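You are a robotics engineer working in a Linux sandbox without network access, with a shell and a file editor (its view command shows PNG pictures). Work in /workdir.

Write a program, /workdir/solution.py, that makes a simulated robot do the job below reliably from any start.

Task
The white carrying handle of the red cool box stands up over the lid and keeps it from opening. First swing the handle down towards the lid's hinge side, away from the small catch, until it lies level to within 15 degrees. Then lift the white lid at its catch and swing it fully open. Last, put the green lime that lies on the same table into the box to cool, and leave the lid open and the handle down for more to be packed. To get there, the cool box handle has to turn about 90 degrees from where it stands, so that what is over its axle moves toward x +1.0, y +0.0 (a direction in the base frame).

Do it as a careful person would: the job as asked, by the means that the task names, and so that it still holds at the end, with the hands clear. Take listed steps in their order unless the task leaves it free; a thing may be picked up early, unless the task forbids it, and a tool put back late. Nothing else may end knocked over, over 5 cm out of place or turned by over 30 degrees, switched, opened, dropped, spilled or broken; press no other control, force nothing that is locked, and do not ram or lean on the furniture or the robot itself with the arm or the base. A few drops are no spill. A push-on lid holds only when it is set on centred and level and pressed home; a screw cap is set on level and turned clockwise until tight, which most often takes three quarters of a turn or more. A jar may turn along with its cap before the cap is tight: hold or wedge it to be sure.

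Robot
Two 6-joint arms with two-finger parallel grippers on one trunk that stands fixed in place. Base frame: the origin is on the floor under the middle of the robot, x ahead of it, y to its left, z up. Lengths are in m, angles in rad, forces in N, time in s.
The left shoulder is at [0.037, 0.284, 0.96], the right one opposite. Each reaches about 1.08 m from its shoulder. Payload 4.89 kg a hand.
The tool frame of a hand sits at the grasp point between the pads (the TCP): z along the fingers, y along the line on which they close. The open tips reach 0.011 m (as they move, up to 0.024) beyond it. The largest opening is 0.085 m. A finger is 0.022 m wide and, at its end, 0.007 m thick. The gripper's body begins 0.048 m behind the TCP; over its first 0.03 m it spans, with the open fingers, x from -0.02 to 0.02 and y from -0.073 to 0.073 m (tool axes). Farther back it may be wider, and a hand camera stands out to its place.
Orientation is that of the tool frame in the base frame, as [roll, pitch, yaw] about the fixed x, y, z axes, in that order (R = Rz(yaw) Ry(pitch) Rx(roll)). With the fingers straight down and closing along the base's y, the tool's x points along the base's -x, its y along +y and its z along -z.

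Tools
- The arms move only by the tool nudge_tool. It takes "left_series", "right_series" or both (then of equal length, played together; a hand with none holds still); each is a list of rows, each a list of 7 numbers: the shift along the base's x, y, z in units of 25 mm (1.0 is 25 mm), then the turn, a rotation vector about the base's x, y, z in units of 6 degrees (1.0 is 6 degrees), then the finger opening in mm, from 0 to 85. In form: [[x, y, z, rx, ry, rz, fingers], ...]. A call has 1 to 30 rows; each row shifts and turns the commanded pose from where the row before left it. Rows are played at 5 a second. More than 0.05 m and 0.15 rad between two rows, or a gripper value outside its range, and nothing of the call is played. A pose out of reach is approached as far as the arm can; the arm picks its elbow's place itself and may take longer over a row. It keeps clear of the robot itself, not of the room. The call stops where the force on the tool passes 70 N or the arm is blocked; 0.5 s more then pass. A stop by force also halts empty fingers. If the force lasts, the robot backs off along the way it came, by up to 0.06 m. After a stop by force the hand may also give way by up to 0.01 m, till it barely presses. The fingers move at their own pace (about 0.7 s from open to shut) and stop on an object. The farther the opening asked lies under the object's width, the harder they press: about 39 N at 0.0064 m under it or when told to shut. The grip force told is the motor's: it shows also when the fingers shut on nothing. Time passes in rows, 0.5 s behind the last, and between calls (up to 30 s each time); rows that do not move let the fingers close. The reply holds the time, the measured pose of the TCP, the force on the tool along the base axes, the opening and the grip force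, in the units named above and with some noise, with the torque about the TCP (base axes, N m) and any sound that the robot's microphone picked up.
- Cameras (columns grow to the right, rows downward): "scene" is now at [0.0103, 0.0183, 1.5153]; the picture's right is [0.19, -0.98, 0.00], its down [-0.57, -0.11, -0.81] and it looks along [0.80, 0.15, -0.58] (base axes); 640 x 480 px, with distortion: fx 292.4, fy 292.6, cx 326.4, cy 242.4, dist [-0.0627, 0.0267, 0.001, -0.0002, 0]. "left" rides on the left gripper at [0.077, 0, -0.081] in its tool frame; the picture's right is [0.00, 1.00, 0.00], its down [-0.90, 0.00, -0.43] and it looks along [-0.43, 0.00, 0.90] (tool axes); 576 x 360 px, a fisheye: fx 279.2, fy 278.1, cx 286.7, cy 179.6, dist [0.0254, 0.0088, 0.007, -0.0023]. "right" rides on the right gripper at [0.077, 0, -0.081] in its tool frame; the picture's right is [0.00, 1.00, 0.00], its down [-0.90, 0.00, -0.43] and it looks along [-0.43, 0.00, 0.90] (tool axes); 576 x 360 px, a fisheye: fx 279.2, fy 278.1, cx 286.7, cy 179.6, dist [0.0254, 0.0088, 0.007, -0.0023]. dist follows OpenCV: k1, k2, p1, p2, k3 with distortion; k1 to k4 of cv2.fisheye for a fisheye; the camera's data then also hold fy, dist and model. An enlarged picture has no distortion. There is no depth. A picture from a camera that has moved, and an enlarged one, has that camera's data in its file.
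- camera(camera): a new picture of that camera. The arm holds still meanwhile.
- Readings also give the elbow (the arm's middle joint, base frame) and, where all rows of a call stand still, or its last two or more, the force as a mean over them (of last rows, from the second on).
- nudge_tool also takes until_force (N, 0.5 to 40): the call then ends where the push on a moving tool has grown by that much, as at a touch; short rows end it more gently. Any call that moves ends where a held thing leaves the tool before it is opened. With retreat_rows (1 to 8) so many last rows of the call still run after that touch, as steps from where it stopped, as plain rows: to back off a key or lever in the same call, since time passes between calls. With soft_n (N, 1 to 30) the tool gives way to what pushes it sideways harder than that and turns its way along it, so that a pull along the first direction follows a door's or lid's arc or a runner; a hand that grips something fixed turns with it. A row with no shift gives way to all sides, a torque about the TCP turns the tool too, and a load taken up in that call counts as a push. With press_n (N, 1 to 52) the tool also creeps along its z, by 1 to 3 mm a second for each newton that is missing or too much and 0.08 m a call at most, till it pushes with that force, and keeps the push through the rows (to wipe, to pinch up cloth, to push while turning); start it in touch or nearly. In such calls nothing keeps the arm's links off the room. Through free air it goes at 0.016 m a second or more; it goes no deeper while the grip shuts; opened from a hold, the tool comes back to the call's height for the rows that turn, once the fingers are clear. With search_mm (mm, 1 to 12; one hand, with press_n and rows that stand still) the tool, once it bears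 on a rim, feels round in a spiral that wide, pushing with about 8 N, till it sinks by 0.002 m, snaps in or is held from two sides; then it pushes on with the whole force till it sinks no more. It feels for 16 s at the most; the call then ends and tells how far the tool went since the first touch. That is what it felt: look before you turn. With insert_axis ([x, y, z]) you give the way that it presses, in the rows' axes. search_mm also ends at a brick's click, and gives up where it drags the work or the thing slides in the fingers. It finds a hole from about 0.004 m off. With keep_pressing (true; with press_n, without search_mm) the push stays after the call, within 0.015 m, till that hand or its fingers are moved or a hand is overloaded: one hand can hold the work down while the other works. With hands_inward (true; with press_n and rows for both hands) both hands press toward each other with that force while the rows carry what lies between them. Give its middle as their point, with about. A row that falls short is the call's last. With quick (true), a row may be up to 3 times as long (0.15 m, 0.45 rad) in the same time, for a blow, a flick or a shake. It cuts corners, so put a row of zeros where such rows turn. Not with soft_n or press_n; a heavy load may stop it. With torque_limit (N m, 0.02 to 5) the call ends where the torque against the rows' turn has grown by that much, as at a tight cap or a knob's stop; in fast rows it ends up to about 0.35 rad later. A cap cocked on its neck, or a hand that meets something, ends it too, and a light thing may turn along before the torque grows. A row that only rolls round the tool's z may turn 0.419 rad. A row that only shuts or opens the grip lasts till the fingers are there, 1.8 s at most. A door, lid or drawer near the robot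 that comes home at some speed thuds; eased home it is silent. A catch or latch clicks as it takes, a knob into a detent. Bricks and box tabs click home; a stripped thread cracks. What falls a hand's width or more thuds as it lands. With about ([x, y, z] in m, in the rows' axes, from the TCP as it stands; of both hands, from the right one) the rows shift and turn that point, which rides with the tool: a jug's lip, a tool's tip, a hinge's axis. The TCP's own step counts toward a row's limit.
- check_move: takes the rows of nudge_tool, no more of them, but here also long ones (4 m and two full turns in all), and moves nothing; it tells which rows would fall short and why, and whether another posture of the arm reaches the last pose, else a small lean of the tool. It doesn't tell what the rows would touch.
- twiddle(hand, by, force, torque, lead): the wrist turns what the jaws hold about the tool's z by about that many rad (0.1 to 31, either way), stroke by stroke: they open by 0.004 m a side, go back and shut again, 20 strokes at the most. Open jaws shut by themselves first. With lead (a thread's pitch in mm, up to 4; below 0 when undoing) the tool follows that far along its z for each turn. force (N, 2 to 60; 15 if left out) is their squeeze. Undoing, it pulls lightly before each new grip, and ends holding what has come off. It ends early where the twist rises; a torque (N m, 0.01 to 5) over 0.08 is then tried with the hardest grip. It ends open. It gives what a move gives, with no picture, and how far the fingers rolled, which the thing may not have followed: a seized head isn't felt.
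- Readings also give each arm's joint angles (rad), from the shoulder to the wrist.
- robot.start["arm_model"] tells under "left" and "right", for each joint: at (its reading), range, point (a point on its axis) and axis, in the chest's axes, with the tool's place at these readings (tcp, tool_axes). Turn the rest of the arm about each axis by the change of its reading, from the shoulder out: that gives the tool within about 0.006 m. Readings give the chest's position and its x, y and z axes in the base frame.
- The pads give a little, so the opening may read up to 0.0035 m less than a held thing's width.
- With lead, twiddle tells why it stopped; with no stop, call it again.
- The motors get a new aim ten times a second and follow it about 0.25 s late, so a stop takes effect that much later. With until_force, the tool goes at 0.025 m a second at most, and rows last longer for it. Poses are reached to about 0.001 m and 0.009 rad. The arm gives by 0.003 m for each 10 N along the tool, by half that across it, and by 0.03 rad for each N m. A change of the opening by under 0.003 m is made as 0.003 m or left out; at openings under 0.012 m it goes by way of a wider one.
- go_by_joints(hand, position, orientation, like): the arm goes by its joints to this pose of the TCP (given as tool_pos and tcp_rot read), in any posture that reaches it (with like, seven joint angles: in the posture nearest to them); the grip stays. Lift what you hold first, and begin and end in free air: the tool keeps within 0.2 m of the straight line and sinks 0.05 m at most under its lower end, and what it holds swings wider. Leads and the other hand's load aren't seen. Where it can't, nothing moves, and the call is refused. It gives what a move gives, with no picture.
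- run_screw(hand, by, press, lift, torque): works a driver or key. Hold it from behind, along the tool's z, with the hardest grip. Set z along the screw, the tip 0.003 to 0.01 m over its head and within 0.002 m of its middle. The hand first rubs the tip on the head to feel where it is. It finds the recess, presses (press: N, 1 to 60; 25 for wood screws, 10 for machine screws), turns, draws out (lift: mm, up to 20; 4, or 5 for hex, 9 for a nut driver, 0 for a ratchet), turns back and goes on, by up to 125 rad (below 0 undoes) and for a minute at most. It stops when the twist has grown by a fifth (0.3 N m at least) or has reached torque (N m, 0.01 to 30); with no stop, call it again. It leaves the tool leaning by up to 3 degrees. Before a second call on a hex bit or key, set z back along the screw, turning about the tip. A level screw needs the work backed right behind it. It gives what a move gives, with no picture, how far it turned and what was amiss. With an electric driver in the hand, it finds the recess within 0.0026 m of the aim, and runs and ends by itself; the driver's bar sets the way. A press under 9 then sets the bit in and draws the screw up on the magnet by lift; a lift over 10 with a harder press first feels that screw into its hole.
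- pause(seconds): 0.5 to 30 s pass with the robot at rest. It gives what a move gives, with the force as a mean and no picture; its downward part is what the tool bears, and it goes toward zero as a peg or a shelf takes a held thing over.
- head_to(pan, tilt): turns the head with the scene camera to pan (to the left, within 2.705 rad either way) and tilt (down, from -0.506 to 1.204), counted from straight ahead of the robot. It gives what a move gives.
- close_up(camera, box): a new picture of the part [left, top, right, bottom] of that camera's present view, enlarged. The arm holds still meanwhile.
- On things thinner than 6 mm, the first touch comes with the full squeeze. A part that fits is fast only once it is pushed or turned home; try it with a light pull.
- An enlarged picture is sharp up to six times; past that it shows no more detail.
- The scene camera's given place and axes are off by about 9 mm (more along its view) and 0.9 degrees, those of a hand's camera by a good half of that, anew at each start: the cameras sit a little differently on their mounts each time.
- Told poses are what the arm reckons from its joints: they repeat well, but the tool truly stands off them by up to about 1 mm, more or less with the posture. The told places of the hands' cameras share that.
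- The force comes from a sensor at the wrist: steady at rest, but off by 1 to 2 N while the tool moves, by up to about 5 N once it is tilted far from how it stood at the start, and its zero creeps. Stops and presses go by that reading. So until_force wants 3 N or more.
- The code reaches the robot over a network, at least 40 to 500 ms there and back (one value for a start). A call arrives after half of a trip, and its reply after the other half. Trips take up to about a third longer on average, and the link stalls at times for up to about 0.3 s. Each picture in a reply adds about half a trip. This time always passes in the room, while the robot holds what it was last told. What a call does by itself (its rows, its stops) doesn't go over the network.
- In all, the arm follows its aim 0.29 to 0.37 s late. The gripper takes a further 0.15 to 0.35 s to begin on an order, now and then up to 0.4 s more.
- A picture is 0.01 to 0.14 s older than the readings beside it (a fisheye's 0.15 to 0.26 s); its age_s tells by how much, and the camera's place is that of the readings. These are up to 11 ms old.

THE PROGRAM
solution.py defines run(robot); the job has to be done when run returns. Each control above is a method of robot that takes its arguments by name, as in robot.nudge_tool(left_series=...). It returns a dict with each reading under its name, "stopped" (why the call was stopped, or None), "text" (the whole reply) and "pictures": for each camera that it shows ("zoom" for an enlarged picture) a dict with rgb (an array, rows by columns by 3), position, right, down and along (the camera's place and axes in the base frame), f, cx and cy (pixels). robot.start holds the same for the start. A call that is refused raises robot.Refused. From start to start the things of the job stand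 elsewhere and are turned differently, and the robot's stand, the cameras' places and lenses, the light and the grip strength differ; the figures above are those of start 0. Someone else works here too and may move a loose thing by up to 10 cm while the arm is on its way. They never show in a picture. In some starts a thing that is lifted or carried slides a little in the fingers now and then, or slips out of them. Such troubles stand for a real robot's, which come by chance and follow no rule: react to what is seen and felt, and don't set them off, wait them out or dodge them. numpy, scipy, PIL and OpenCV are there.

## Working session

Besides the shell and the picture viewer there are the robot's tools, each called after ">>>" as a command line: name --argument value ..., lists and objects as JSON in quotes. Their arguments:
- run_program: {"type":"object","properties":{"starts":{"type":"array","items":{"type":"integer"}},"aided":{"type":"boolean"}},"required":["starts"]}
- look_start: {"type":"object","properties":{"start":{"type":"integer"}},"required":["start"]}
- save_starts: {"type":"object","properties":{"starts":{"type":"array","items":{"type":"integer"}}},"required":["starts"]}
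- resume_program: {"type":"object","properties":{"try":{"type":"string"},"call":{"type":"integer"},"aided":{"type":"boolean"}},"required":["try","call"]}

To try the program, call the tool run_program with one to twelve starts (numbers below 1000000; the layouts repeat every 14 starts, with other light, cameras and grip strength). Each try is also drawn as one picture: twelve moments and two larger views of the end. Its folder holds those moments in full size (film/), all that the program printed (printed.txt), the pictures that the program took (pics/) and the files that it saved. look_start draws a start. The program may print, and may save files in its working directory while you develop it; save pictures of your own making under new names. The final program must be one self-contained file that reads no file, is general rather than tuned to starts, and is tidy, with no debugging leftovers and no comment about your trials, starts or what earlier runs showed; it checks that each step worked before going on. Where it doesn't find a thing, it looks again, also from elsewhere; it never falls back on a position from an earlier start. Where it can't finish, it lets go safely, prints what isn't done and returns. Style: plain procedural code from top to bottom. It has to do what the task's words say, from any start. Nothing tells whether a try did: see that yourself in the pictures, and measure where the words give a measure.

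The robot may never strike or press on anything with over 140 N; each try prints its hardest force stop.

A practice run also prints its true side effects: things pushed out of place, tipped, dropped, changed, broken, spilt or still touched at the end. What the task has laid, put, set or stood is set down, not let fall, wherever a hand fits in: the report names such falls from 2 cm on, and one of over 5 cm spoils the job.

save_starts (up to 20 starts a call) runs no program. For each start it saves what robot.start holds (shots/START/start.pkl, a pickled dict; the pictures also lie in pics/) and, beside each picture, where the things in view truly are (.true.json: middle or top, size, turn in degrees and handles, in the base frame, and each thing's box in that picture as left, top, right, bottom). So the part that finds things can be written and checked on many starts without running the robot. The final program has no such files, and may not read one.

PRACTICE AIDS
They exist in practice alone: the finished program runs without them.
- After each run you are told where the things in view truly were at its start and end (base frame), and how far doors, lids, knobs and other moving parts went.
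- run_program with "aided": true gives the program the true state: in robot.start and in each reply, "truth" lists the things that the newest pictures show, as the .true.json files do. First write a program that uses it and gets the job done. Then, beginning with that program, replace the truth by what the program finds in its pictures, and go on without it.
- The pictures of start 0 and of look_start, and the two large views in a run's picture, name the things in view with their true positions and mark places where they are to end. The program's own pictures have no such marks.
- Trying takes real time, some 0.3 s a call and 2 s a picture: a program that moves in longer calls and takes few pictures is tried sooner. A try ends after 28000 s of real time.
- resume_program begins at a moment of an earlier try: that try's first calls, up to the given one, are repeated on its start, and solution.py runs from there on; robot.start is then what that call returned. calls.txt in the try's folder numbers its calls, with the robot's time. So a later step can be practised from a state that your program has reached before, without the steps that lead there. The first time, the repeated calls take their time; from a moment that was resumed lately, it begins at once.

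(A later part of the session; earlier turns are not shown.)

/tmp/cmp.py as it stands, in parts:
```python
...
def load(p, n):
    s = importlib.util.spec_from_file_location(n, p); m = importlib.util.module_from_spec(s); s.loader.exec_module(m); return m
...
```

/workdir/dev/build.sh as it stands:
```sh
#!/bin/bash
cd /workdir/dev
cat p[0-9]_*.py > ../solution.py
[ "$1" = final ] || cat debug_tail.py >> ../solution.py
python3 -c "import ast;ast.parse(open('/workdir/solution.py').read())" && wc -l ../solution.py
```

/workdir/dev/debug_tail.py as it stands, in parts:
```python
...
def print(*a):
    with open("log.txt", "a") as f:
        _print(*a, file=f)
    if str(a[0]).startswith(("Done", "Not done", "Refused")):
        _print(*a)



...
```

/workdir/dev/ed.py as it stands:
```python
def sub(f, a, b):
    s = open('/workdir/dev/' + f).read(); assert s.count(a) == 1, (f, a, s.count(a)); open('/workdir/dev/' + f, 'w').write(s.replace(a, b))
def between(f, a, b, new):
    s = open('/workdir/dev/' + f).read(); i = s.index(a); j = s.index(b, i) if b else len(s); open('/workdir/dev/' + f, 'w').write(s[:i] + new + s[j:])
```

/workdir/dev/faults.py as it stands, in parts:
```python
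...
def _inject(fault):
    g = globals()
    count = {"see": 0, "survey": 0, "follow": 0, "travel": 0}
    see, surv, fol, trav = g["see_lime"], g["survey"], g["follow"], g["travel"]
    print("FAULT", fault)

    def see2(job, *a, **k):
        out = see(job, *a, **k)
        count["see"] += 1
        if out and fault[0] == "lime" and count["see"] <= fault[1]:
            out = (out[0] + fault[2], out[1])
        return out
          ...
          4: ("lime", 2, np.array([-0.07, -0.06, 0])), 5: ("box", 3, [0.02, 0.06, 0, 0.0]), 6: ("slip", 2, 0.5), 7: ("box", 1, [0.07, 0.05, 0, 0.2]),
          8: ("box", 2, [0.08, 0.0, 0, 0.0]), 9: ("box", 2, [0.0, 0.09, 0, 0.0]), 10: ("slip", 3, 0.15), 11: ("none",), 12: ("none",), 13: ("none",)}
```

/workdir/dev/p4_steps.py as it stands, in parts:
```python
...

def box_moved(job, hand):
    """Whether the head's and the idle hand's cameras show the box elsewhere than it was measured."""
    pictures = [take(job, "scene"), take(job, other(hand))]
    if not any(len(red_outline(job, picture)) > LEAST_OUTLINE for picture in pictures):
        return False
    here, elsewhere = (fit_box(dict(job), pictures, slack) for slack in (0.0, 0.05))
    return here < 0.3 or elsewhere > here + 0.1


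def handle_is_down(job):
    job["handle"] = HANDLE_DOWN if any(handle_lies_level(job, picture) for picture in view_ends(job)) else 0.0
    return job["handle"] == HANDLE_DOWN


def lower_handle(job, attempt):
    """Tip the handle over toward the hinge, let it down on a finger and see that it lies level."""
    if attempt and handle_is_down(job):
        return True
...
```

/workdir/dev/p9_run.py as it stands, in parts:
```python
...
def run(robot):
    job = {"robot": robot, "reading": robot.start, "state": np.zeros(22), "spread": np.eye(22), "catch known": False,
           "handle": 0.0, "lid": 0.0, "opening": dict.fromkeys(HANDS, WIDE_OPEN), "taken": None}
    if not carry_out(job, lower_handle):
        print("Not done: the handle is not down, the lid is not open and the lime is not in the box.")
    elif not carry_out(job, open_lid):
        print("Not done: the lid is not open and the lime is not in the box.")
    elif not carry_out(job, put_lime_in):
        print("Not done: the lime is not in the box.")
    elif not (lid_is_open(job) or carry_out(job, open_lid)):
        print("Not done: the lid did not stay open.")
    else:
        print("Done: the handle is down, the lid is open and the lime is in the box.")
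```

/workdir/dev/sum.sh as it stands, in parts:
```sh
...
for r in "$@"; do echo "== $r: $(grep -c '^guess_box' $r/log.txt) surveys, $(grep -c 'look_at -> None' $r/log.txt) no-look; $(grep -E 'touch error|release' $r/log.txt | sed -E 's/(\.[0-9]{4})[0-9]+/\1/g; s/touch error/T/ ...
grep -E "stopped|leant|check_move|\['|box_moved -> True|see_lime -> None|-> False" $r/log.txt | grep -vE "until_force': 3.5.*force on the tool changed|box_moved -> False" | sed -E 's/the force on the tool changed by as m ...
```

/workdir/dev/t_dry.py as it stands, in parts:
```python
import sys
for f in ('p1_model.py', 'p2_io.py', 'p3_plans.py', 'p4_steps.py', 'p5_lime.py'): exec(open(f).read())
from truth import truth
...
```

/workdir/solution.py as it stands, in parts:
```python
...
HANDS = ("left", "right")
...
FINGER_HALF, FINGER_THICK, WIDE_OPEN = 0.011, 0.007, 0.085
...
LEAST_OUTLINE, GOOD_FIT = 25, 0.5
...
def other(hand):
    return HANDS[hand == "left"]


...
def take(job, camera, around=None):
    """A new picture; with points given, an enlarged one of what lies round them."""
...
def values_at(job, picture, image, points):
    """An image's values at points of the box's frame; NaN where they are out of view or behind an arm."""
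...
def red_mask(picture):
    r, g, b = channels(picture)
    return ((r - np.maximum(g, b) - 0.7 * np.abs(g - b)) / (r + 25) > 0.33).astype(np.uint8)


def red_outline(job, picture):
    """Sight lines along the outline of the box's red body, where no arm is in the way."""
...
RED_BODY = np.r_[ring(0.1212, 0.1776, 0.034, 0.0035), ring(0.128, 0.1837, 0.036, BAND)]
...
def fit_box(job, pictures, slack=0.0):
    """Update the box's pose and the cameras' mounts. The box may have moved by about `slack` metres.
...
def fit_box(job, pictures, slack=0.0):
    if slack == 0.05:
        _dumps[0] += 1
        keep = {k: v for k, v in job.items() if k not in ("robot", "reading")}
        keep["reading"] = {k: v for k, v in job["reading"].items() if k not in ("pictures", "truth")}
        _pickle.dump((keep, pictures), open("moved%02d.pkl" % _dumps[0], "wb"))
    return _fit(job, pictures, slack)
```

>>> run_program --starts '[20014,20006,20007,20009,20010,20013,20018,1019]' --aided true

```text
start 20014: the program ran to its end; ended at 312 s after 145 calls; force stops 0; side effects: none; picture: runs/027_start20014/film.png
truly, at the start (base frame, m): cool box handle middle [0.64, 0.236, 1.124], turned to 0.0 degrees (shut -96.0, open 96.0); cool box lid middle [0.64, 0.234, 1.075], turned to -0.0 degrees (shut 0.0, open 105.0); lime middle [0.555, -0.325, 0.773], turned 59.0 degrees; cool box middle [0.641, 0.234, 0.894], turned -71.0 degrees
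truly, at the end (base frame, m): cool box handle middle [0.769, 0.282, 0.974], turned to -96.0 degrees (shut -96.0, open 96.0); cool box lid middle [0.829, 0.3, 1.157], turned to 105.0 degrees (shut 0.0, open 105.0); lime middle [0.624, 0.18, 0.799], turned 118.0 degrees; cool box middle [0.642, 0.234, 0.894], turned -71.0 degrees
truly, parts that move: cool box handle turns from -96 (shut) to 96 (open) degrees: 0 at the start, -96 to 0 on the way, -96 at the end; cool box lid turns from 0 (shut) to 105 (open) degrees: -0 at the start, -0 to 105 on the way, 105 at the end
Done: the handle is down, the lid is open and the lime is in the box.

start 20006: the program ran to its end; ended at 299 s after 149 calls; force stops 0; side effects: none; picture: runs/027_start20006/film.png
truly, at the start (base frame, m): cool box handle middle [0.576, 0.195, 1.124], turned to 0.0 degrees (shut -96.0, open 96.0); cool box lid middle [0.575, 0.192, 1.075], turned to -0.0 degrees (shut 0.0, open 105.0); lime middle [0.654, -0.297, 0.773], turned -150.0 degrees; cool box middle [0.576, 0.192, 0.894], turned -91.0 degrees
truly, at the end (base frame, m): cool box handle middle [0.712, 0.192, 0.974], turned to -96.0 degrees (shut -96.0, open 96.0); cool box lid middle [0.775, 0.189, 1.157], turned to 105.0 degrees (shut 0.0, open 105.0); lime middle [0.524, 0.185, 0.799], turned -25.0 degrees; cool box middle [0.576, 0.192, 0.894], turned -91.0 degrees
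truly, parts that move: cool box handle turns from -96 (shut) to 96 (open) degrees: 0 at the start, -96 to 0 on the way, -96 at the end; cool box lid turns from 0 (shut) to 105 (open) degrees: -0 at the start, -0 to 105 on the way, 105 at the end
Done: the handle is down, the lid is open and the lime is in the box.

start 20007: the program ran to its end; ended at 317 s after 152 calls; force stops 0; side effects: none; picture: runs/027_start20007/film.png
truly, at the start (base frame, m): cool box handle middle [0.556, 0.21, 1.124], turned to 0.0 degrees (shut -96.0, open 96.0); cool box lid middle [0.555, 0.207, 1.075], turned to -0.0 degrees (shut 0.0, open 105.0); lime middle [0.761, -0.291, 0.773], turned -129.0 degrees; cool box middle [0.556, 0.207, 0.894], turned -79.0 degrees
truly, at the end (base frame, m): cool box handle middle [0.689, 0.235, 0.974], turned to -96.0 degrees (shut -96.0, open 96.0); cool box lid middle [0.751, 0.245, 1.157], turned to 105.0 degrees (shut 0.0, open 105.0); lime middle [0.499, 0.208, 0.799], turned 11.0 degrees; cool box middle [0.556, 0.207, 0.894], turned -79.0 degrees
truly, parts that move: cool box handle turns from -96 (shut) to 96 (open) degrees: 0 at the start, -96 to 0 on the way, -96 at the end; cool box lid turns from 0 (shut) to 105 (open) degrees: -0 at the start, -0 to 105 on the way, 105 at the end
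Done: the handle is down, the lid is open and the lime is in the box.

start 20009: the program ran to its end; ended at 348 s after 152 calls; force stops 0; side effects: none; picture: runs/027_start20009/film.png
truly, at the start (base frame, m): cool box handle middle [0.532, 0.145, 1.124], turned to 0.0 degrees (shut -96.0, open 96.0); cool box lid middle [0.53, 0.143, 1.075], turned to -0.0 degrees (shut 0.0, open 105.0); lime middle [0.637, -0.129, 0.773], turned 64.0 degrees; cool box middle [0.531, 0.143, 0.894], turned -105.0 degrees
truly, at the end (base frame, m): cool box handle middle [0.663, 0.11, 0.974], turned to -96.0 degrees (shut -96.0, open 96.0); cool box lid middle [0.723, 0.092, 1.157], turned to 105.0 degrees (shut 0.0, open 105.0); lime middle [0.502, 0.147, 0.799], turned 164.0 degrees; cool box middle [0.531, 0.143, 0.894], turned -105.0 degrees
truly, parts that move: cool box handle turns from -96 (shut) to 96 (open) degrees: 0 at the start, -96 to 0 on the way, -96 at the end; cool box lid turns from 0 (shut) to 105 (open) degrees: -0 at the start, -0 to 105 on the way, 105 at the end
Done: the handle is down, the lid is open and the lime is in the box.

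start 20010: the program ran to its end; ended at 317 s after 152 calls; force stops 0; side effects: none; picture: runs/027_start20010/film.png
truly, at the start (base frame, m): cool box handle middle [0.603, 0.228, 1.124], turned to 0.0 degrees (shut -96.0, open 96.0); cool box lid middle [0.606, 0.227, 1.075], turned to -0.0 degrees (shut 0.0, open 105.0); lime middle [0.753, -0.18, 0.773], turned 166.0 degrees; cool box middle [0.606, 0.228, 0.894], turned -4.0 degrees
truly, at the end (base frame, m): cool box handle middle [0.614, 0.368, 0.974], turned to -96.0 degrees (shut -96.0, open 96.0); cool box lid middle [0.621, 0.431, 1.157], turned to 105.0 degrees (shut 0.0, open 105.0); lime middle [0.595, 0.191, 0.799], turned 124.0 degrees; cool box middle [0.606, 0.233, 0.894], turned -4.0 degrees
truly, parts that move: cool box handle turns from -96 (shut) to 96 (open) degrees: 0 at the start, -96 to 0 on the way, -96 at the end; cool box lid turns from 0 (shut) to 105 (open) degrees: -0 at the start, -0 to 105 on the way, 105 at the end
Done: the handle is down, the lid is open and the lime is in the box.

start 20013: the program ran to its end; ended at 330 s after 150 calls; force stops 0; side effects: none; picture: runs/027_start20013/film.png
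truly, at the start (base frame, m): cool box handle middle [0.55, 0.011, 1.124], turned to 0.0 degrees (shut -96.0, open 96.0); cool box lid middle [0.549, 0.008, 1.075], turned to -0.0 degrees (shut 0.0, open 105.0); lime middle [0.548, -0.289, 0.773], turned -177.0 degrees; cool box middle [0.55, 0.008, 0.894], turned -91.0 degrees
truly, at the end (base frame, m): cool box handle middle [0.686, 0.009, 0.974], turned to -96.0 degrees (shut -96.0, open 96.0); cool box lid middle [0.748, 0.006, 1.157], turned to 105.0 degrees (shut 0.0, open 105.0); lime middle [0.53, 0.037, 0.799], turned -104.0 degrees; cool box middle [0.55, 0.008, 0.894], turned -91.0 degrees
truly, parts that move: cool box handle turns from -96 (shut) to 96 (open) degrees: 0 at the start, -96 to 0 on the way, -96 at the end; cool box lid turns from 0 (shut) to 105 (open) degrees: -0 at the start, -0 to 105 on the way, 105 at the end
Done: the handle is down, the lid is open and the lime is in the box.

start 20018: the program ran to its end; ended at 301 s after 145 calls; force stops 0; side effects: none; picture: runs/027_start20018/film.png
truly, at the start (base frame, m): cool box handle middle [0.597, 0.293, 1.124], turned to 0.0 degrees (shut -96.0, open 96.0); cool box lid middle [0.597, 0.291, 1.075], turned to -0.0 degrees (shut 0.0, open 105.0); lime middle [0.73, -0.165, 0.773], turned -60.0 degrees; cool box middle [0.598, 0.291, 0.894], turned -65.0 degrees
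truly, at the end (base frame, m): cool box handle middle [0.72, 0.351, 0.974], turned to -96.0 degrees (shut -96.0, open 96.0); cool box lid middle [0.778, 0.375, 1.157], turned to 105.0 degrees (shut 0.0, open 105.0); lime middle [0.585, 0.198, 0.799], turned 115.0 degrees; cool box middle [0.598, 0.291, 0.894], turned -65.0 degrees
truly, parts that move: cool box handle turns from -96 (shut) to 96 (open) degrees: 0 at the start, -96 to 0 on the way, -96 at the end; cool box lid turns from 0 (shut) to 105 (open) degrees: -0 at the start, -0 to 105 on the way, 105 at the end
Done: the handle is down, the lid is open and the lime is in the box.

start 1019: the program ran to its end; ended at 330 s after 148 calls; force stops 0; side effects: none; picture: runs/027_start1019/film.png
truly, at the start (base frame, m): cool box handle middle [0.504, 0.159, 1.124], turned to 0.0 degrees (shut -96.0, open 96.0); cool box lid middle [0.502, 0.157, 1.075], turned to -0.0 degrees (shut 0.0, open 105.0); lime middle [0.608, -0.182, 0.773], turned -79.0 degrees; cool box middle [0.503, 0.157, 0.894], turned -113.0 degrees
truly, at the end (base frame, m): cool box handle middle [0.629, 0.107, 0.974], turned to -96.0 degrees (shut -96.0, open 96.0); cool box lid middle [0.686, 0.08, 1.157], turned to 105.0 degrees (shut 0.0, open 105.0); lime middle [0.468, 0.148, 0.799], turned -55.0 degrees; cool box middle [0.503, 0.157, 0.894], turned -113.0 degrees
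truly, parts that move: cool box handle turns from -96 (shut) to 96 (open) degrees: 0 at the start, -96 to 0 on the way, -96 at the end; cool box lid turns from 0 (shut) to 105 (open) degrees: -0 at the start, -0 to 105 on the way, 105 at the end
Done: the handle is down, the lid is open and the lime is in the box.
```

```bash
cd /workdir/dev; cat > t_moved3.py <<'EOF'
import glob, pickle, sys, numpy as np
src = ''.join(open(f).read() for f in sorted(glob.glob('/workdir/dev/p[0-9]_*.py')))
g = {}; exec(src, g)
rows = []
for f in sorted(glob.glob('/workdir/runs/02[47]_*/moved*.pkl')):
    job, pics = pickle.load(open(f, 'rb'))
    vis = [np.mean(np.isfinite(g['values_at'](job, p, g['red_mask'](p), g['RED_BODY']))) for p in pics]
    n = [len(g['red_outline'](job, p)) for p in pics]
    a, b = (g['fit_box'](dict(job), pics, s) for s in (0.0, 0.05))
    s = int(f.split('start')[1].split('/')[0])
    rows.append((max(vis), '%5d L%-2d %s vis %.2f %.2f n %3d %3d here %.2f gain %.2f' % (s, s % 14, f[-6:-4], *vis, *n, a, b - a)))
for _, r in sorted(rows)[:32]: print(r)
print(len(rows))
EOF
python3 t_moved3.py
```

```text
 1017 L9  03 vis 0.12 0.08 n  39   0 here 1.00 gain 0.00
   66 L10 03 vis 0.00 0.15 n  19  84 here 0.80 gain 0.00
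 1018 L10 03 vis 0.00 0.17 n  21  90 here 0.83 gain 0.00
 1016 L8  03 vis 0.12 0.25 n   8  77 here 0.87 gain 0.00
20014 L8  03 vis 0.27 0.25 n  22  80 here 0.85 gain 0.03
   65 L9  03 vis 0.33 0.21 n  36   0 here 1.00 gain 0.00
 1014 L6  03 vis 0.35 0.12 n  12  14 here 0.00 gain 0.00
   61 L5  03 vis 0.29 0.38 n   3  45 here 0.67 gain -0.04
   62 L6  03 vis 0.38 0.12 n  15  16 here 0.00 gain 0.00
 1010 L2  03 vis 0.38 0.19 n  31  16 here 1.00 gain 0.00
   61 L5  04 vis 0.25 0.40 n   0  65 here 0.77 gain 0.00
   75 L5  03 vis 0.25 0.40 n   0  56 here 0.73 gain 0.00
 1013 L5  03 vis 0.29 0.50 n   1  49 here 0.69 gain 0.00
   66 L10 02 vis 0.75 0.75 n  73 129 here 0.94 gain 0.00
   75 L5  02 vis 0.75 0.75 n  83 143 here 0.91 gain 0.00
 1010 L2  02 vis 0.75 0.75 n  54 114 here 0.96 gain 0.00
20014 L8  02 vis 0.69 0.75 n  58 124 here 0.94 gain 0.00
20018 L12 02 vis 0.75 0.75 n  59 120 here 0.93 gain 0.00
   61 L5  02 vis 0.75 0.77 n  83 144 here 0.88 gain 0.00
20007 L1  02 vis 0.77 0.75 n  74 152 here 0.92 gain 0.00
 1018 L10 02 vis 0.75 0.79 n  77 130 here 0.94 gain 0.00
20014 L8  01 vis 0.79 0.75 n 138 140 here 0.97 gain 0.00
 1016 L8  01 vis 0.81 0.75 n 134 134 here 0.98 gain 0.00
   62 L6  02 vis 0.83 0.75 n  66 135 here 0.95 gain 0.00
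 1013 L5  02 vis 0.75 0.85 n  88 144 here 0.92 gain 0.00
 1014 L6  02 vis 0.85 0.75 n  73 136 here 0.95 gain 0.00
 1016 L8  02 vis 0.85 0.75 n  63 117 here 0.97 gain -0.01
   61 L5  01 vis 0.88 0.75 n 138 149 here 0.94 gain 0.00
   62 L6  01 vis 0.88 0.75 n 148 140 here 0.98 gain 0.00
   65 L9  01 vis 0.88 0.88 n 148 156 here 0.95 gain 0.00
   65 L9  02 vis 0.75 0.88 n  77 146 here 0.92 gain 0.00
   75 L5  01 vis 0.88 0.75 n 143 149 here 0.95 gain 0.00
83
```

```bash
cd /workdir/dev; python3 - <<'EOF'
import sys; sys.path.insert(0, '/workdir/dev')
from ed import sub, between
between('p4_steps.py', 'def box_moved', 'def handle_is_down', '''def box_moved(job, hand):
    """Whether the head's and the idle hand's cameras show the box elsewhere than it was measured.

    A picture counts only if the arms hide little of the box. A place that was doubted and measured again is trusted.
    """
    if np.linalg.norm(job["state"][:2] - job["doubted"]) < 0.005:
        return False
    pictures = [picture for picture in (take(job, "scene"), take(job, other(hand)))
                if np.isfinite(values_at(job, picture, red_mask(picture), RED_BODY)).mean() > 0.6]
    here, elsewhere = (fit_box(dict(job), pictures, slack) for slack in (0.0, 0.05))
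    moved = bool(pictures) and (here < 0.3 or elsewhere > here + 0.1)
    if moved:
        job["doubted"] = job["state"][:2].copy()
    return moved


''')
sub('p9_run.py', '''           "handle": 0.0, "lid": 0.0, "opening": dict.fromkeys(HANDS, WIDE_OPEN), "taken": None}''',
 '''           "doubted": np.full(2, np.inf), "handle": 0.0, "lid": 0.0, "opening": dict.fromkeys(HANDS, WIDE_OPEN), "taken": None}''')
sub('p9_run.py', '''    job = {"robot": robot, "reading": robot.start, "state": np.zeros(22), "spread": np.eye(22), "catch known": False,
           "doubted": np.full(2, np.inf), "handle": 0.0, "lid": 0.0, "opening": dict.fromkeys(HANDS, WIDE_OPEN), "taken": None}''',
'''    job = {"robot": robot, "reading": robot.start, "opening": dict.fromkeys(HANDS, WIDE_OPEN),
           "state": np.zeros(22), "spread": np.eye(22), "catch known": False, "doubted": np.full(2, np.inf),
           "handle": 0.0, "lid": 0.0, "taken": None}''')
s = open('faults.py').read()
s = s.replace('''    g["see_lime"], g["survey"]''', '''    fit = g["fit_box"]

    def fit2(job, pictures, slack=0.0):
        return 2.0 if fault[0] == "alarm" and slack == 0.05 else fit(job, pictures, slack)
    g["fit_box"] = fit2
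    g["see_lime"], g["survey"]''').replace('11: ("none",), 12: ("none",)', '11: ("alarm",), 12: ("box", 3, [0.0, 0.05, 0, 0.0])')
open('faults.py', 'w').write(s)
EOF
./build.sh && cat faults.py >> ../solution.py
```

```text
1143 ../solution.py
```

>>> run_program --starts '[84,86,117,91,93,95,96]' --aided true

```text
start 84: the program ran to its end; ended at 459 s after 223 calls; force stops 0; side effects: none; picture: runs/028_start84/film.png
truly, at the start (base frame, m): cool box handle middle [0.576, 0.195, 1.124], turned to 0.0 degrees (shut -96.0, open 96.0); cool box lid middle [0.575, 0.192, 1.075], turned to -0.0 degrees (shut 0.0, open 105.0); lime middle [0.654, -0.297, 0.773], turned -150.0 degrees; cool box middle [0.576, 0.192, 0.894], turned -91.0 degrees
truly, at the end (base frame, m): cool box handle middle [0.715, 0.196, 0.974], turned to -96.0 degrees (shut -96.0, open 96.0); cool box lid middle [0.778, 0.192, 1.157], turned to 105.0 degrees (shut 0.0, open 105.0); lime middle [0.545, 0.194, 0.799], turned 15.0 degrees; cool box middle [0.58, 0.195, 0.894], turned -91.0 degrees
truly, parts that move: cool box handle turns from -96 (shut) to 96 (open) degrees: 0 at the start, -96 to 0 on the way, -96 at the end; cool box lid turns from 0 (shut) to 105 (open) degrees: -0 at the start, -0 to 105 on the way, 105 at the end
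Done: the handle is down, the lid is open and the lime is in the box.

start 86: the program ran to its end; ended at 465 s after 212 calls; force stops 0; side effects: none; picture: runs/028_start86/film.png
truly, at the start (base frame, m): cool box handle middle [0.664, 0.173, 1.124], turned to 0.0 degrees (shut -96.0, open 96.0); cool box lid middle [0.664, 0.171, 1.075], turned to -0.0 degrees (shut 0.0, open 105.0); lime middle [0.564, -0.3, 0.773], turned 84.0 degrees; cool box middle [0.665, 0.171, 0.894], turned -71.0 degrees
truly, at the end (base frame, m): cool box handle middle [0.804, 0.239, 0.974], turned to -96.0 degrees (shut -96.0, open 96.0); cool box lid middle [0.864, 0.259, 1.157], turned to 105.0 degrees (shut 0.0, open 105.0); lime middle [0.668, 0.146, 0.799], turned 121.0 degrees; cool box middle [0.678, 0.188, 0.894], turned -69.0 degrees
truly, parts that move: cool box handle turns from -96 (shut) to 96 (open) degrees: 0 at the start, -96 to 0 on the way, -96 at the end; cool box lid turns from 0 (shut) to 105 (open) degrees: -0 at the start, -0 to 105 on the way, 105 at the end
Done: the handle is down, the lid is open and the lime is in the box.

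start 117: the program ran to its end; ended at 417 s after 187 calls; force stops 0; side effects: none; picture: runs/028_start117/film.png
truly, at the start (base frame, m): cool box handle middle [0.619, 0.235, 1.124], turned to 0.0 degrees (shut -96.0, open 96.0); cool box lid middle [0.618, 0.232, 1.075], turned to -0.0 degrees (shut 0.0, open 105.0); lime middle [0.566, -0.144, 0.773], turned 38.0 degrees; cool box middle [0.619, 0.232, 0.894], turned -89.0 degrees
truly, at the end (base frame, m): cool box handle middle [0.755, 0.237, 0.974], turned to -96.0 degrees (shut -96.0, open 96.0); cool box lid middle [0.818, 0.235, 1.157], turned to 105.0 degrees (shut 0.0, open 105.0); lime middle [0.598, 0.169, 0.799], turned 122.0 degrees; cool box middle [0.62, 0.233, 0.894], turned -90.0 degrees
truly, parts that move: cool box handle turns from -96 (shut) to 96 (open) degrees: 0 at the start, -96 to 0 on the way, -96 at the end; cool box lid turns from 0 (shut) to 105 (open) degrees: -0 at the start, -0 to 105 on the way, 105 at the end
Done: the handle is down, the lid is open and the lime is in the box.

start 91: the program ran to its end; ended at 442 s after 193 calls; force stops 0; side effects: none; picture: runs/028_start91/film.png
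truly, at the start (base frame, m): cool box handle middle [0.55, 0.011, 1.124], turned to 0.0 degrees (shut -96.0, open 96.0); cool box lid middle [0.549, 0.008, 1.075], turned to -0.0 degrees (shut 0.0, open 105.0); lime middle [0.548, -0.289, 0.773], turned -177.0 degrees; cool box middle [0.55, 0.008, 0.894], turned -91.0 degrees
truly, at the end (base frame, m): cool box handle middle [0.686, 0.009, 0.974], turned to -96.0 degrees (shut -96.0, open 96.0); cool box lid middle [0.749, 0.005, 1.157], turned to 105.0 degrees (shut 0.0, open 105.0); lime middle [0.525, 0.033, 0.799], turned -104.0 degrees; cool box middle [0.551, 0.008, 0.894], turned -91.0 degrees
truly, parts that move: cool box handle turns from -96 (shut) to 96 (open) degrees: 0 at the start, -96 to 0 on the way, -96 at the end; cool box lid turns from 0 (shut) to 105 (open) degrees: -0 at the start, -0 to 105 on the way, 105 at the end
Done: the handle is down, the lid is open and the lime is in the box.

start 93: the program ran to its end; ended at 412 s after 182 calls; force stops 0; side effects: none; picture: runs/028_start93/film.png
truly, at the start (base frame, m): cool box handle middle [0.586, 0.218, 1.124], turned to 0.0 degrees (shut -96.0, open 96.0); cool box lid middle [0.585, 0.215, 1.075], turned to -0.0 degrees (shut 0.0, open 105.0); lime middle [0.476, -0.198, 0.773], turned 68.0 degrees; cool box middle [0.586, 0.215, 0.894], turned -92.0 degrees
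truly, at the end (base frame, m): cool box handle middle [0.722, 0.213, 0.974], turned to -96.0 degrees (shut -96.0, open 96.0); cool box lid middle [0.784, 0.209, 1.157], turned to 105.0 degrees (shut 0.0, open 105.0); lime middle [0.551, 0.156, 0.799], turned 92.0 degrees; cool box middle [0.586, 0.215, 0.894], turned -92.0 degrees
truly, parts that move: cool box handle turns from -96 (shut) to 96 (open) degrees: 0 at the start, -96 to 0 on the way, -96 at the end; cool box lid turns from 0 (shut) to 105 (open) degrees: -0 at the start, -0 to 105 on the way, 105 at the end
Done: the handle is down, the lid is open and the lime is in the box.

start 95: the program ran to its end; ended at 436 s after 190 calls; force stops 0; side effects: none; picture: runs/028_start95/film.png
truly, at the start (base frame, m): cool box handle middle [0.504, 0.159, 1.124], turned to 0.0 degrees (shut -96.0, open 96.0); cool box lid middle [0.502, 0.157, 1.075], turned to -0.0 degrees (shut 0.0, open 105.0); lime middle [0.608, -0.182, 0.773], turned -79.0 degrees; cool box middle [0.503, 0.157, 0.894], turned -113.0 degrees
truly, at the end (base frame, m): cool box handle middle [0.629, 0.107, 0.974], turned to -96.0 degrees (shut -96.0, open 96.0); cool box lid middle [0.686, 0.08, 1.157], turned to 105.0 degrees (shut 0.0, open 105.0); lime middle [0.472, 0.145, 0.799], turned -41.0 degrees; cool box middle [0.503, 0.157, 0.894], turned -113.0 degrees
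truly, parts that move: cool box handle turns from -96 (shut) to 96 (open) degrees: 0 at the start, -96 to 0 on the way, -96 at the end; cool box lid turns from 0 (shut) to 105 (open) degrees: -0 at the start, -0 to 105 on the way, 105 at the end
Done: the handle is down, the lid is open and the lime is in the box.

start 96: the program ran to its end; ended at 436 s after 184 calls; force stops 0; side effects: none; picture: runs/028_start96/film.png
truly, at the start (base frame, m): cool box handle middle [0.597, 0.293, 1.124], turned to 0.0 degrees (shut -96.0, open 96.0); cool box lid middle [0.597, 0.291, 1.075], turned to -0.0 degrees (shut 0.0, open 105.0); lime middle [0.73, -0.165, 0.773], turned -60.0 degrees; cool box middle [0.598, 0.291, 0.894], turned -65.0 degrees
truly, at the end (base frame, m): cool box handle middle [0.721, 0.353, 0.974], turned to -96.0 degrees (shut -96.0, open 96.0); cool box lid middle [0.779, 0.377, 1.157], turned to 105.0 degrees (shut 0.0, open 105.0); lime middle [0.588, 0.204, 0.799], turned 118.0 degrees; cool box middle [0.599, 0.294, 0.894], turned -65.0 degrees
truly, parts that move: cool box handle turns from -96 (shut) to 96 (open) degrees: 0 at the start, -96 to 0 on the way, -96 at the end; cool box lid turns from 0 (shut) to 105 (open) degrees: -0 at the start, -0 to 105 on the way, 105 at the end
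Done: the handle is down, the lid is open and the lime is in the box.
```

```bash
cd /workdir; for r in runs/028_start*; do echo "== $r $(grep FAULT $r/log.txt) surveys $(grep -c '^guess_box' $r/log.txt)"; grep -E "stopped|leant|check_move|\['|box_moved|SLIP|slipped|see_lime -> None" $r/log.txt | grep -vE "until_force': 3.5.*force on the tool changed" | sed -E "s/\{'cool box.*//; s/the force on the tool changed by as much as was asked.*the /FORCE /; s/, 'hardest press.*//" | cut -c1-300; done
```

```text
== runs/028_start117 FAULT ('box', 3, [0.02, 0.06, 0, 0.0]) surveys 4
box_moved -> False   
box_moved -> False   
box_moved -> False   
   t 260.7 left rows 4 {'until_force': 8} pos [0.5594, -0.1552, 0.8323] F [-0.4, 0.7, 1.9] w 0.0853 g 0.1 stopped in row 3 (left hand): the arm was blocked (forearm on something outside); the comm ['the left forearm leant on something, up to 80 N'
   t 262.3 left rows 4  pos [0.5442, -0.1621, 0.9106] F [-0.4, 0.9, -0.1] w 0.0853 g 0.2  ['the left forearm leant on something, up to 42 N'
   t 268.2 left rows 24  pos [0.6256, 0.2612, 1.1201] F [0.4, 1.1, 0.9] w 0.0853 g 0.0  ['hardest press of base, trunk or arm so far: 79 N']
see_lime -> None    (0.0s)
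   t 275.2 left rows 23  pos [0.3901, 0.3816, 1.3353] F [0.0, 0.5, -0.1] w 0.0853 g 0.0  ['hardest press of base, trunk or arm so far: 79 N']
   t 280.3 left rows 9  pos [0.3957, 0.2265, 1.1551] F [0.1, 1.0, 0.3] w 0.0853 g 0.0  ['hardest press of base, trunk or arm so far: 79 N']
   t 288.0 left rows 24  pos [0.3515, 0.2472, 1.1233] F [0.0, 1.5, 1.8] w 0.0853 g 0.0  ['hardest press of base, trunk or arm so far: 79 N']
   t 296.8 left rows 30  pos [0.5092, 0.0829, 1.3608] F [0.1, 1.3, 0.6] w 0.0853 g 0.1  ['hardest press of base, trunk or arm so far: 79 N']
   t 301.2 left rows 18  pos [0.5993, -0.0254, 1.1089] F [0.2, 1.2, 0.5] w 0.0853 g 0.0  ['hardest press of base, trunk or arm so far: 79 N']
   t 308.5 left rows 24  pos [0.3909, 0.3813, 1.3355] F [0.1, 0.8, 0.1] w 0.0853 g 0.1  ['hardest press of base, trunk or arm so far: 79 N']
   t 341.1 left rows 29 {'until_force': 12} pos [0.4835, -0.1812, 0.894] F [0.3, 1.5, 2.1] w 0.0853 g 0.0  ['hardest press of base, trunk or arm so far: 79 N']
box_moved -> False   
   t 347.2 left rows 5 {'until_force': 8} pos [0.5277, -0.1609, 0.8297] F [-0.1, 1.1, 1.2] w 0.0853 g 0.1  ['hardest press of base, trunk or arm so far: 79 N']
   t 352.0 left rows 4 {'until_force': 8} pos [0.562, -0.1454, 0.7801] F [0.0, 1.2, 1.4] w 0.0853 g 0.0  ['hardest press of base, trunk or arm so far: 79 N']
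   t 354.8 left rows 1  pos [0.5619, -0.1454, 0.7801] F [0.1, 1.3, 1.5] w 0.0592 g 0.1  ['hardest press of base, trunk or arm so far: 79 N']
   t 357.7 left rows 1  pos [0.5619, -0.1455, 0.7801] F [0.1, 1.4, 1.2] w 0.0565 g 0.0  ['hardest press of base, trunk or arm so far: 79 N']
   t 360.6 left rows 1  pos [0.5619, -0.1454, 0.7801] F [0.3, 1.2, 1.3] w 0.0532 g 0.2  ['hardest press of base, trunk or arm so far: 79 N']
   t 363.5 left rows 1  pos [0.5619, -0.1455, 0.7801] F [0.1, 1.4, 1.1] w 0.0505 g 0.0  ['hardest press of base, trunk or arm so far: 79 N']
   t 366.4 left rows 1  pos [0.5619, -0.1455, 0.7801] F [0.2, 1.0, 1.0] w 0.0467 g 2.0  ['hardest press of base, trunk or arm so far: 79 N']
   t 368.8 left rows 1  pos [0.5618, -0.1455, 0.7802] F [0.0, 1.3, 1.7] w 0.0455 g 8.2  ['hardest press of base, trunk or arm so far: 79 N']
   t 372.1 left rows 6  pos [0.529, -0.1605, 0.8287] F [0.2, 0.8, -0.4] w 0.0455 g 8.6  ['hardest press of base, trunk or arm so far: 79 N']
   t 377.1 left rows 20  pos [0.5293, -0.1605, 1.126] F [0.1, 1.2, 0.0] w 0.0455 g 8.1  ['hardest press of base, trunk or arm so far: 79 N']
   t 382.9 left rows 24  pos [0.597, 0.1835, 1.1266] F [-0.4, 0.4, -0.3] w 0.0455 g 8.6  ['hardest press of base, trunk or arm so far: 79 N']
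box_moved -> False   
   t 396.0 left rows 28 {'until_force': 8} pos [0.6, 0.1809, 0.8427] F [0.5, 0.1, -0.3] w 0.0455 g 8.1  ['hardest press of base, trunk or arm so far: 79 N']
   t 400.7 left rows 1  pos [0.5952, 0.1745, 0.8143] F [0.2, 0.8, 0.2] w 0.06 g 0.0  ['hardest press of base, trunk or arm so far: 79 N']
   t 408.8 left rows 30  pos [0.5977, 0.1843, 1.1149] F [0.5, 0.9, 0.1] w 0.06 g 0.0  ['hardest press of base, trunk or arm so far: 79 N']
   t 409.8 left rows 1  pos [0.5978, 0.1843, 1.1265] F [0.0, 0.0, 0.1] w 0.06 g 0.1  ['hardest press of base, trunk or arm so far: 79 N']
   t 413.7 left rows 13  pos [0.3901, 0.3813, 1.336] F [-0.1, 0.8, 0.2] w 0.06 g 0.1  ['hardest press of base, trunk or arm so far: 79 N']
   t 415.1 left rows 1  pos [0.3903, 0.3812, 1.3359] F [0.0, 0.6, 0.2] w 0.0848 g 0.2  ['hardest press of base, trunk or arm so far: 79 N']
== runs/028_start84 FAULT ('box', 3, [0.0, 0.08, 0, 0.0]) surveys 4
box_moved -> False   
box_moved -> False   
box_moved -> False   
   t 256.6 left rows 4 {'until_force': 8} pos [0.6493, -0.299, 0.78] F [-0.5, -0.9, 0.0] w 0.0847 g 0.0  ['the left forearm leant on something, up to 14 N']
   t 259.3 left rows 1  pos [0.649, -0.2978, 0.7788] F [-0.3, -0.7, 0.0] w 0.0589 g 0.0  ['the left forearm leant on something, up to 7 N']
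   t 262.0 left rows 1  pos [0.649, -0.2989, 0.7799] F [0.0, -0.7, -0.2] w 0.056 g 0.1  ['the left forearm leant on something, up to 8 N']
   t 264.8 left rows 1  pos [0.649, -0.2989, 0.7799] F [0.0, -0.8, -0.3] w 0.0528 g 0.2  ['the left forearm leant on something, up to 6 N']
   t 267.4 left rows 1  pos [0.649, -0.2981, 0.7804] F [-0.1, -0.6, -0.2] w 0.0499 g 0.0  ['the left forearm leant on something, up to 6 N']
   t 270.1 left rows 1  pos [0.649, -0.2981, 0.7805] F [0.0, -0.4, -0.2] w 0.0467 g 0.0  ['the left forearm leant on something, up to 5 N']
box_moved -> True   
   t 300.5 left rows 16 {'until_force': 4} pos [0.6484, -0.2982, 0.7807] F [-0.7, -0.7, 1.1] w 0.0452 g 5.8  ['the left forearm leant on something, up to 5 N']
   t 302.2 left rows 1  pos [0.6483, -0.2979, 0.7802] F [-0.1, -0.6, 0.0] w 0.0853 g 0.1  ['the left forearm leant on something, up to 6 N']
see_lime -> None    (0.0s)
box_moved -> False   
box_moved -> False   
box_moved -> False   
== runs/028_start86 FAULT ('box', 3, [0.07, 0.04, 0, 0.0]) surveys 4
box_moved -> False   
box_moved -> False   
box_moved -> False   
   t 258.0 left rows 4 {'until_force': 8} pos [0.5659, -0.286, 0.8444] F [0.0, 0.8, 0.5] w 0.085 g 0.0  ['the left forearm leant on something, up to 24 N']
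   t 262.5 left rows 4 {'until_force': 8} pos [0.566, -0.2944, 0.7782] F [0.1, -0.3, 0.5] w 0.085 g 0.1  ['the left forearm leant on something, up to 27 N']
box_moved -> True   
   t 308.1 left rows 4  pos [0.5698, -0.2781, 0.8574] F [0.3, 0.0, 0.1] w 0.085 g 0.1  ['the left forearm leant on something, up to 7 N']
see_lime -> None    (0.0s)
box_moved -> False   
box_moved -> False   
== runs/028_start91 FAULT ('box', 1, [0.07, 0.05, 0, 0.2]) surveys 4
box_moved -> True   
box_moved -> False   
   t 164.3 right rows 23 {'until_force': 8} pos [0.7494, -0.0833, 0.9605] F [-0.2, 0.3, 0.1] w 0.0852 g 0.0 stopped in row 19 (right hand): FORCE 
box_moved -> False   
box_moved -> False   
box_moved -> False   
== runs/028_start93 FAULT ('box', 2, [0.0, 0.09, 0, 0.0]) surveys 4
box_moved -> False   
   check_move: left hand would fall short: row 22, 23 (row 22: the arm would meet the robot's body; short by 0.005 m and 0.035 rad; no clear posture reaches the last pose from here; it does with the tool turned by [
box_moved -> True   
box_moved -> False   
box_moved -> False   
box_moved -> False   
== runs/028_start95 FAULT ('alarm',) surveys 4
box_moved -> True   
box_moved -> False   
box_moved -> False   
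box_moved -> False   
box_moved -> False   
box_moved -> False   
== runs/028_start96 FAULT ('box', 3, [0.0, 0.05, 0, 0.0]) surveys 4
box_moved -> False   
box_moved -> False   
box_moved -> False   
   t 273.6 left rows 4 {'until_force': 8} pos [0.7285, -0.1684, 0.7928] F [0.2, -1.0, 1.7] w 0.0853 g 0.1  ['the left forearm leant on something, up to 59 N'
   t 275.6 left rows 5  pos [0.7114, -0.1694, 0.8585] F [-0.1, -0.9, 0.7] w 0.0853 g 0.1  ['the left forearm leant on something, up to 60 N'
   t 281.9 left rows 24  pos [0.6635, 0.2705, 1.1168] F [-4.3, 1.2, 1.4] w 0.0853 g 0.1  ['hardest press of base, trunk or arm so far: 60 N']
see_lime -> None    (0.0s)
   t 287.7 left rows 13  pos [0.3905, 0.3815, 1.3366] F [-1.3, -1.1, 0.4] w 0.0853 g 0.0  ['hardest press of base, trunk or arm so far: 60 N']
   t 294.5 left rows 10  pos [0.3988, 0.1943, 1.1538] F [-0.2, -1.0, 1.1] w 0.0853 g 0.1  ['hardest press of base, trunk or arm so far: 60 N']
   t 303.2 left rows 24  pos [0.3443, 0.2055, 1.1209] F [2.6, -2.3, -0.2] w 0.0853 g 0.0  ['hardest press of base, trunk or arm so far: 60 N']
   t 309.7 left rows 13  pos [0.6661, 0.0271, 1.0936] F [-0.3, -1.3, 1.6] w 0.0853 g 0.1  ['hardest press of base, trunk or arm so far: 60 N']
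   t 317.7 left rows 24  pos [0.391, 0.3815, 1.3361] F [-0.6, -1.0, 0.5] w 0.0853 g 0.0  ['hardest press of base, trunk or arm so far: 60 N']
   t 345.9 right rows 24 {'until_force': 12} pos [0.7289, -0.166, 0.9207] F [0.1, 0.0, 0.1] w 0.0853 g 0.0  ['hardest press of base, trunk or arm so far: 60 N']
box_moved -> False   
   t 353.2 right rows 4 {'until_force': 8} pos [0.7315, -0.1672, 0.841] F [0.0, 0.1, 0.2] w 0.0853 g 0.0  ['hardest press of base, trunk or arm so far: 60 N']
   t 358.5 right rows 4 {'until_force': 8} pos [0.733, -0.1669, 0.7815] F [-0.1, -0.2, 0.0] w 0.0853 g 0.0  ['hardest press of base, trunk or arm so far: 60 N']
   t 361.9 right rows 1  pos [0.733, -0.1669, 0.7817] F [-0.4, 0.0, 0.0] w 0.0592 g 0.0  ['hardest press of base, trunk or arm so far: 60 N']
   t 365.1 right rows 1  pos [0.733, -0.1669, 0.7817] F [-0.4, 0.0, -0.2] w 0.0564 g 0.1  ['hardest press of base, trunk or arm so far: 60 N']
   t 368.3 right rows 1  pos [0.7331, -0.1669, 0.7817] F [-0.2, 0.1, -0.1] w 0.0532 g 0.0  ['hardest press of base, trunk or arm so far: 60 N']
   t 371.4 right rows 1  pos [0.7331, -0.1669, 0.7817] F [-0.1, -0.2, 0.1] w 0.0504 g 0.1  ['hardest press of base, trunk or arm so far: 60 N']
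   t 374.6 right rows 1  pos [0.7331, -0.1669, 0.7818] F [-0.1, -0.1, 0.0] w 0.0467 g 0.7  ['hardest press of base, trunk or arm so far: 60 N']
   t 377.5 right rows 1  pos [0.7331, -0.1669, 0.782] F [-0.5, -0.1, 0.6] w 0.0456 g 8.0  ['hardest press of base, trunk or arm so far: 60 N']
   t 381.2 right rows 7  pos [0.7324, -0.1672, 0.8411] F [0.2, 0.1, -1.0] w 0.0456 g 7.8  ['hardest press of base, trunk or arm so far: 60 N']
   t 385.6 right rows 15  pos [0.733, -0.167, 1.1252] F [-0.1, 0.1, -0.9] w 0.0456 g 7.6  ['hardest press of base, trunk or arm so far: 60 N']
   t 392.9 right rows 30  pos [0.679, 0.0803, 1.128] F [-0.3, -0.2, -0.6] w 0.0456 g 7.2  ['hardest press of base, trunk or arm so far: 60 N']
   t 397.5 right rows 18  pos [0.5984, 0.2201, 1.1257] F [-0.2, -0.3, -0.2] w 0.0456 g 7.8  ['hardest press of base, trunk or arm so far: 60 N']
box_moved -> False   
   t 411.1 right rows 27 {'until_force': 8} pos [0.6038, 0.2275, 0.8641] F [0.0, 0.8, -0.3] w 0.0456 g 7.9  ['hardest press of base, trunk or arm so far: 60 N']
   t 415.5 right rows 17 {'until_force': 3.5} pos [0.5913, 0.2069, 0.8233] F [0.0, 1.4, -0.8] w 0.0456 g 7.6  ['hardest press of base, trunk or arm so far: 60 N']
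   t 417.1 right rows 1  pos [0.5912, 0.2069, 0.8234] F [0.0, 1.1, -0.2] w 0.0596 g 0.1  ['hardest press of base, trunk or arm so far: 60 N']
   t 425.4 right rows 30  pos [0.5994, 0.2197, 1.1243] F [-0.2, 0.0, 0.2] w 0.0596 g 0.0  ['hardest press of base, trunk or arm so far: 60 N']
   t 432.4 right rows 25  pos [0.3899, -0.3812, 1.3356] F [0.0, -0.2, -0.1] w 0.0596 g 0.2  ['hardest press of base, trunk or arm so far: 60 N']
   t 434.2 right rows 1  pos [0.3896, -0.3811, 1.3361] F [0.0, -0.2, -0.1] w 0.0853 g 0.1  ['hardest press of base, trunk or arm so far: 60 N']
```

```bash
cd /workdir/dev; python3 - <<'EOF'
import sys; sys.path.insert(0, '/workdir/dev')
from ed import sub, between
between('p4_steps.py', 'def box_moved', 'def handle_is_down', '''def box_moved(job, hand):
    """Whether the head's and the idle hand's cameras show the box elsewhere than it was measured.

    These views are often partly hidden, so a place that was doubted and then measured again is trusted.
    """
    if np.linalg.norm(job["state"][:2] - job["doubted"]) < 0.005:
        return False
    pictures = [take(job, "scene"), take(job, other(hand))]
    if not any(len(red_outline(job, picture)) > LEAST_OUTLINE for picture in pictures):
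        return False
    here, elsewhere = (fit_box(dict(job), pictures, slack) for slack in (0.0, 0.05))
    moved = here < 0.3 or elsewhere > here + 0.15
    if moved:
        job["doubted"] = job["state"][:2].copy()
    return moved


''')
s = open('faults.py').read()
s = s.replace('13: ("none",)', '13: ("alarm",)').replace('8: ("box", 2, [0.08, 0.0, 0, 0.0])', '8: ("late alarm",)')
s = s.replace('''return 2.0 if fault[0] == "alarm" and slack == 0.05''', '''return 2.0 if (fault[0] == "alarm" or fault[0] == "late alarm" and job["lid"]) and slack == 0.05''')
open('faults.py', 'w').write(s)
EOF
./build.sh && cat faults.py >> ../solution.py
```

```text
1144 ../solution.py
```

>>> run_program --starts '[84,86,117,96,20014]' --aided true

```text
start 84: the program ran to its end; ended at 389 s after 184 calls; force stops 0; side effects: none; picture: runs/029_start84/film.png
truly, at the start (base frame, m): cool box handle middle [0.576, 0.195, 1.124], turned to 0.0 degrees (shut -96.0, open 96.0); cool box lid middle [0.575, 0.192, 1.075], turned to -0.0 degrees (shut 0.0, open 105.0); lime middle [0.654, -0.297, 0.773], turned -150.0 degrees; cool box middle [0.576, 0.192, 0.894], turned -91.0 degrees
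truly, at the end (base frame, m): cool box handle middle [0.712, 0.193, 0.974], turned to -96.0 degrees (shut -96.0, open 96.0); cool box lid middle [0.774, 0.189, 1.157], turned to 105.0 degrees (shut 0.0, open 105.0); lime middle [0.526, 0.198, 0.8], turned -16.0 degrees; cool box middle [0.576, 0.192, 0.894], turned -91.0 degrees
truly, parts that move: cool box handle turns from -96 (shut) to 96 (open) degrees: 0 at the start, -96 to 0 on the way, -96 at the end; cool box lid turns from 0 (shut) to 105 (open) degrees: -0 at the start, -0 to 105 on the way, 105 at the end
Done: the handle is down, the lid is open and the lime is in the box.

start 86: the program ran to its end; ended at 407 s after 177 calls; force stops 0; side effects: none; picture: runs/029_start86/film.png
truly, at the start (base frame, m): cool box handle middle [0.664, 0.173, 1.124], turned to 0.0 degrees (shut -96.0, open 96.0); cool box lid middle [0.664, 0.171, 1.075], turned to -0.0 degrees (shut 0.0, open 105.0); lime middle [0.564, -0.3, 0.773], turned 84.0 degrees; cool box middle [0.665, 0.171, 0.894], turned -71.0 degrees
truly, at the end (base frame, m): cool box handle middle [0.794, 0.219, 0.974], turned to -96.0 degrees (shut -96.0, open 96.0); cool box lid middle [0.854, 0.237, 1.157], turned to 105.0 degrees (shut 0.0, open 105.0); lime middle [0.638, 0.142, 0.799], turned 95.0 degrees; cool box middle [0.667, 0.171, 0.894], turned -70.0 degrees
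truly, parts that move: cool box handle turns from -96 (shut) to 96 (open) degrees: 0 at the start, -96 to 0 on the way, -96 at the end; cool box lid turns from 0 (shut) to 105 (open) degrees: -0 at the start, -0 to 105 on the way, 105 at the end
Done: the handle is down, the lid is open and the lime is in the box.

start 117: the program ran to its end; ended at 400 s after 180 calls; force stops 0; side effects: none; picture: runs/029_start117/film.png
truly, at the start (base frame, m): cool box handle middle [0.619, 0.235, 1.124], turned to 0.0 degrees (shut -96.0, open 96.0); cool box lid middle [0.618, 0.232, 1.075], turned to -0.0 degrees (shut 0.0, open 105.0); lime middle [0.566, -0.144, 0.773], turned 38.0 degrees; cool box middle [0.619, 0.232, 0.894], turned -89.0 degrees
truly, at the end (base frame, m): cool box handle middle [0.755, 0.236, 0.974], turned to -96.0 degrees (shut -96.0, open 96.0); cool box lid middle [0.817, 0.234, 1.157], turned to 105.0 degrees (shut 0.0, open 105.0); lime middle [0.6, 0.164, 0.799], turned 135.0 degrees; cool box middle [0.619, 0.232, 0.894], turned -89.0 degrees
truly, parts that move: cool box handle turns from -96 (shut) to 96 (open) degrees: 0 at the start, -96 to 0 on the way, -96 at the end; cool box lid turns from 0 (shut) to 105 (open) degrees: -0 at the start, -0 to 105 on the way, 105 at the end
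Done: the handle is down, the lid is open and the lime is in the box.

start 96: the program ran to its end; ended at 430 s after 177 calls; force stops 0; side effects: none; picture: runs/029_start96/film.png
truly, at the start (base frame, m): cool box handle middle [0.597, 0.293, 1.124], turned to 0.0 degrees (shut -96.0, open 96.0); cool box lid middle [0.597, 0.291, 1.075], turned to -0.0 degrees (shut 0.0, open 105.0); lime middle [0.73, -0.165, 0.773], turned -60.0 degrees; cool box middle [0.598, 0.291, 0.894], turned -65.0 degrees
truly, at the end (base frame, m): cool box handle middle [0.72, 0.351, 0.974], turned to -96.0 degrees (shut -96.0, open 96.0); cool box lid middle [0.778, 0.375, 1.157], turned to 105.0 degrees (shut 0.0, open 105.0); cool box middle [0.598, 0.291, 0.894], turned -65.0 degrees
truly, parts that move: cool box handle turns from -96 (shut) to 96 (open) degrees: 0 at the start, -96 to 0 on the way, -96 at the end; cool box lid turns from 0 (shut) to 105 (open) degrees: -0 at the start, -0 to 105 on the way, 105 at the end
Done: the handle is down, the lid is open and the lime is in the box.

start 20014: the program ran to its end; ended at 402 s after 175 calls; force stops 0; side effects: none; picture: runs/029_start20014/film.png
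truly, at the start (base frame, m): cool box handle middle [0.64, 0.236, 1.124], turned to 0.0 degrees (shut -96.0, open 96.0); cool box lid middle [0.64, 0.234, 1.075], turned to -0.0 degrees (shut 0.0, open 105.0); lime middle [0.555, -0.325, 0.773], turned 59.0 degrees; cool box middle [0.641, 0.234, 0.894], turned -71.0 degrees
truly, at the end (base frame, m): cool box handle middle [0.77, 0.282, 0.974], turned to -96.0 degrees (shut -96.0, open 96.0); cool box lid middle [0.83, 0.3, 1.157], turned to 105.0 degrees (shut 0.0, open 105.0); lime middle [0.628, 0.19, 0.799], turned 85.0 degrees; cool box middle [0.642, 0.234, 0.894], turned -71.0 degrees
truly, parts that move: cool box handle turns from -96 (shut) to 96 (open) degrees: 0 at the start, -96 to 0 on the way, -96 at the end; cool box lid turns from 0 (shut) to 105 (open) degrees: -0 at the start, -0 to 105 on the way, 105 at the end
Done: the handle is down, the lid is open and the lime is in the box.
```

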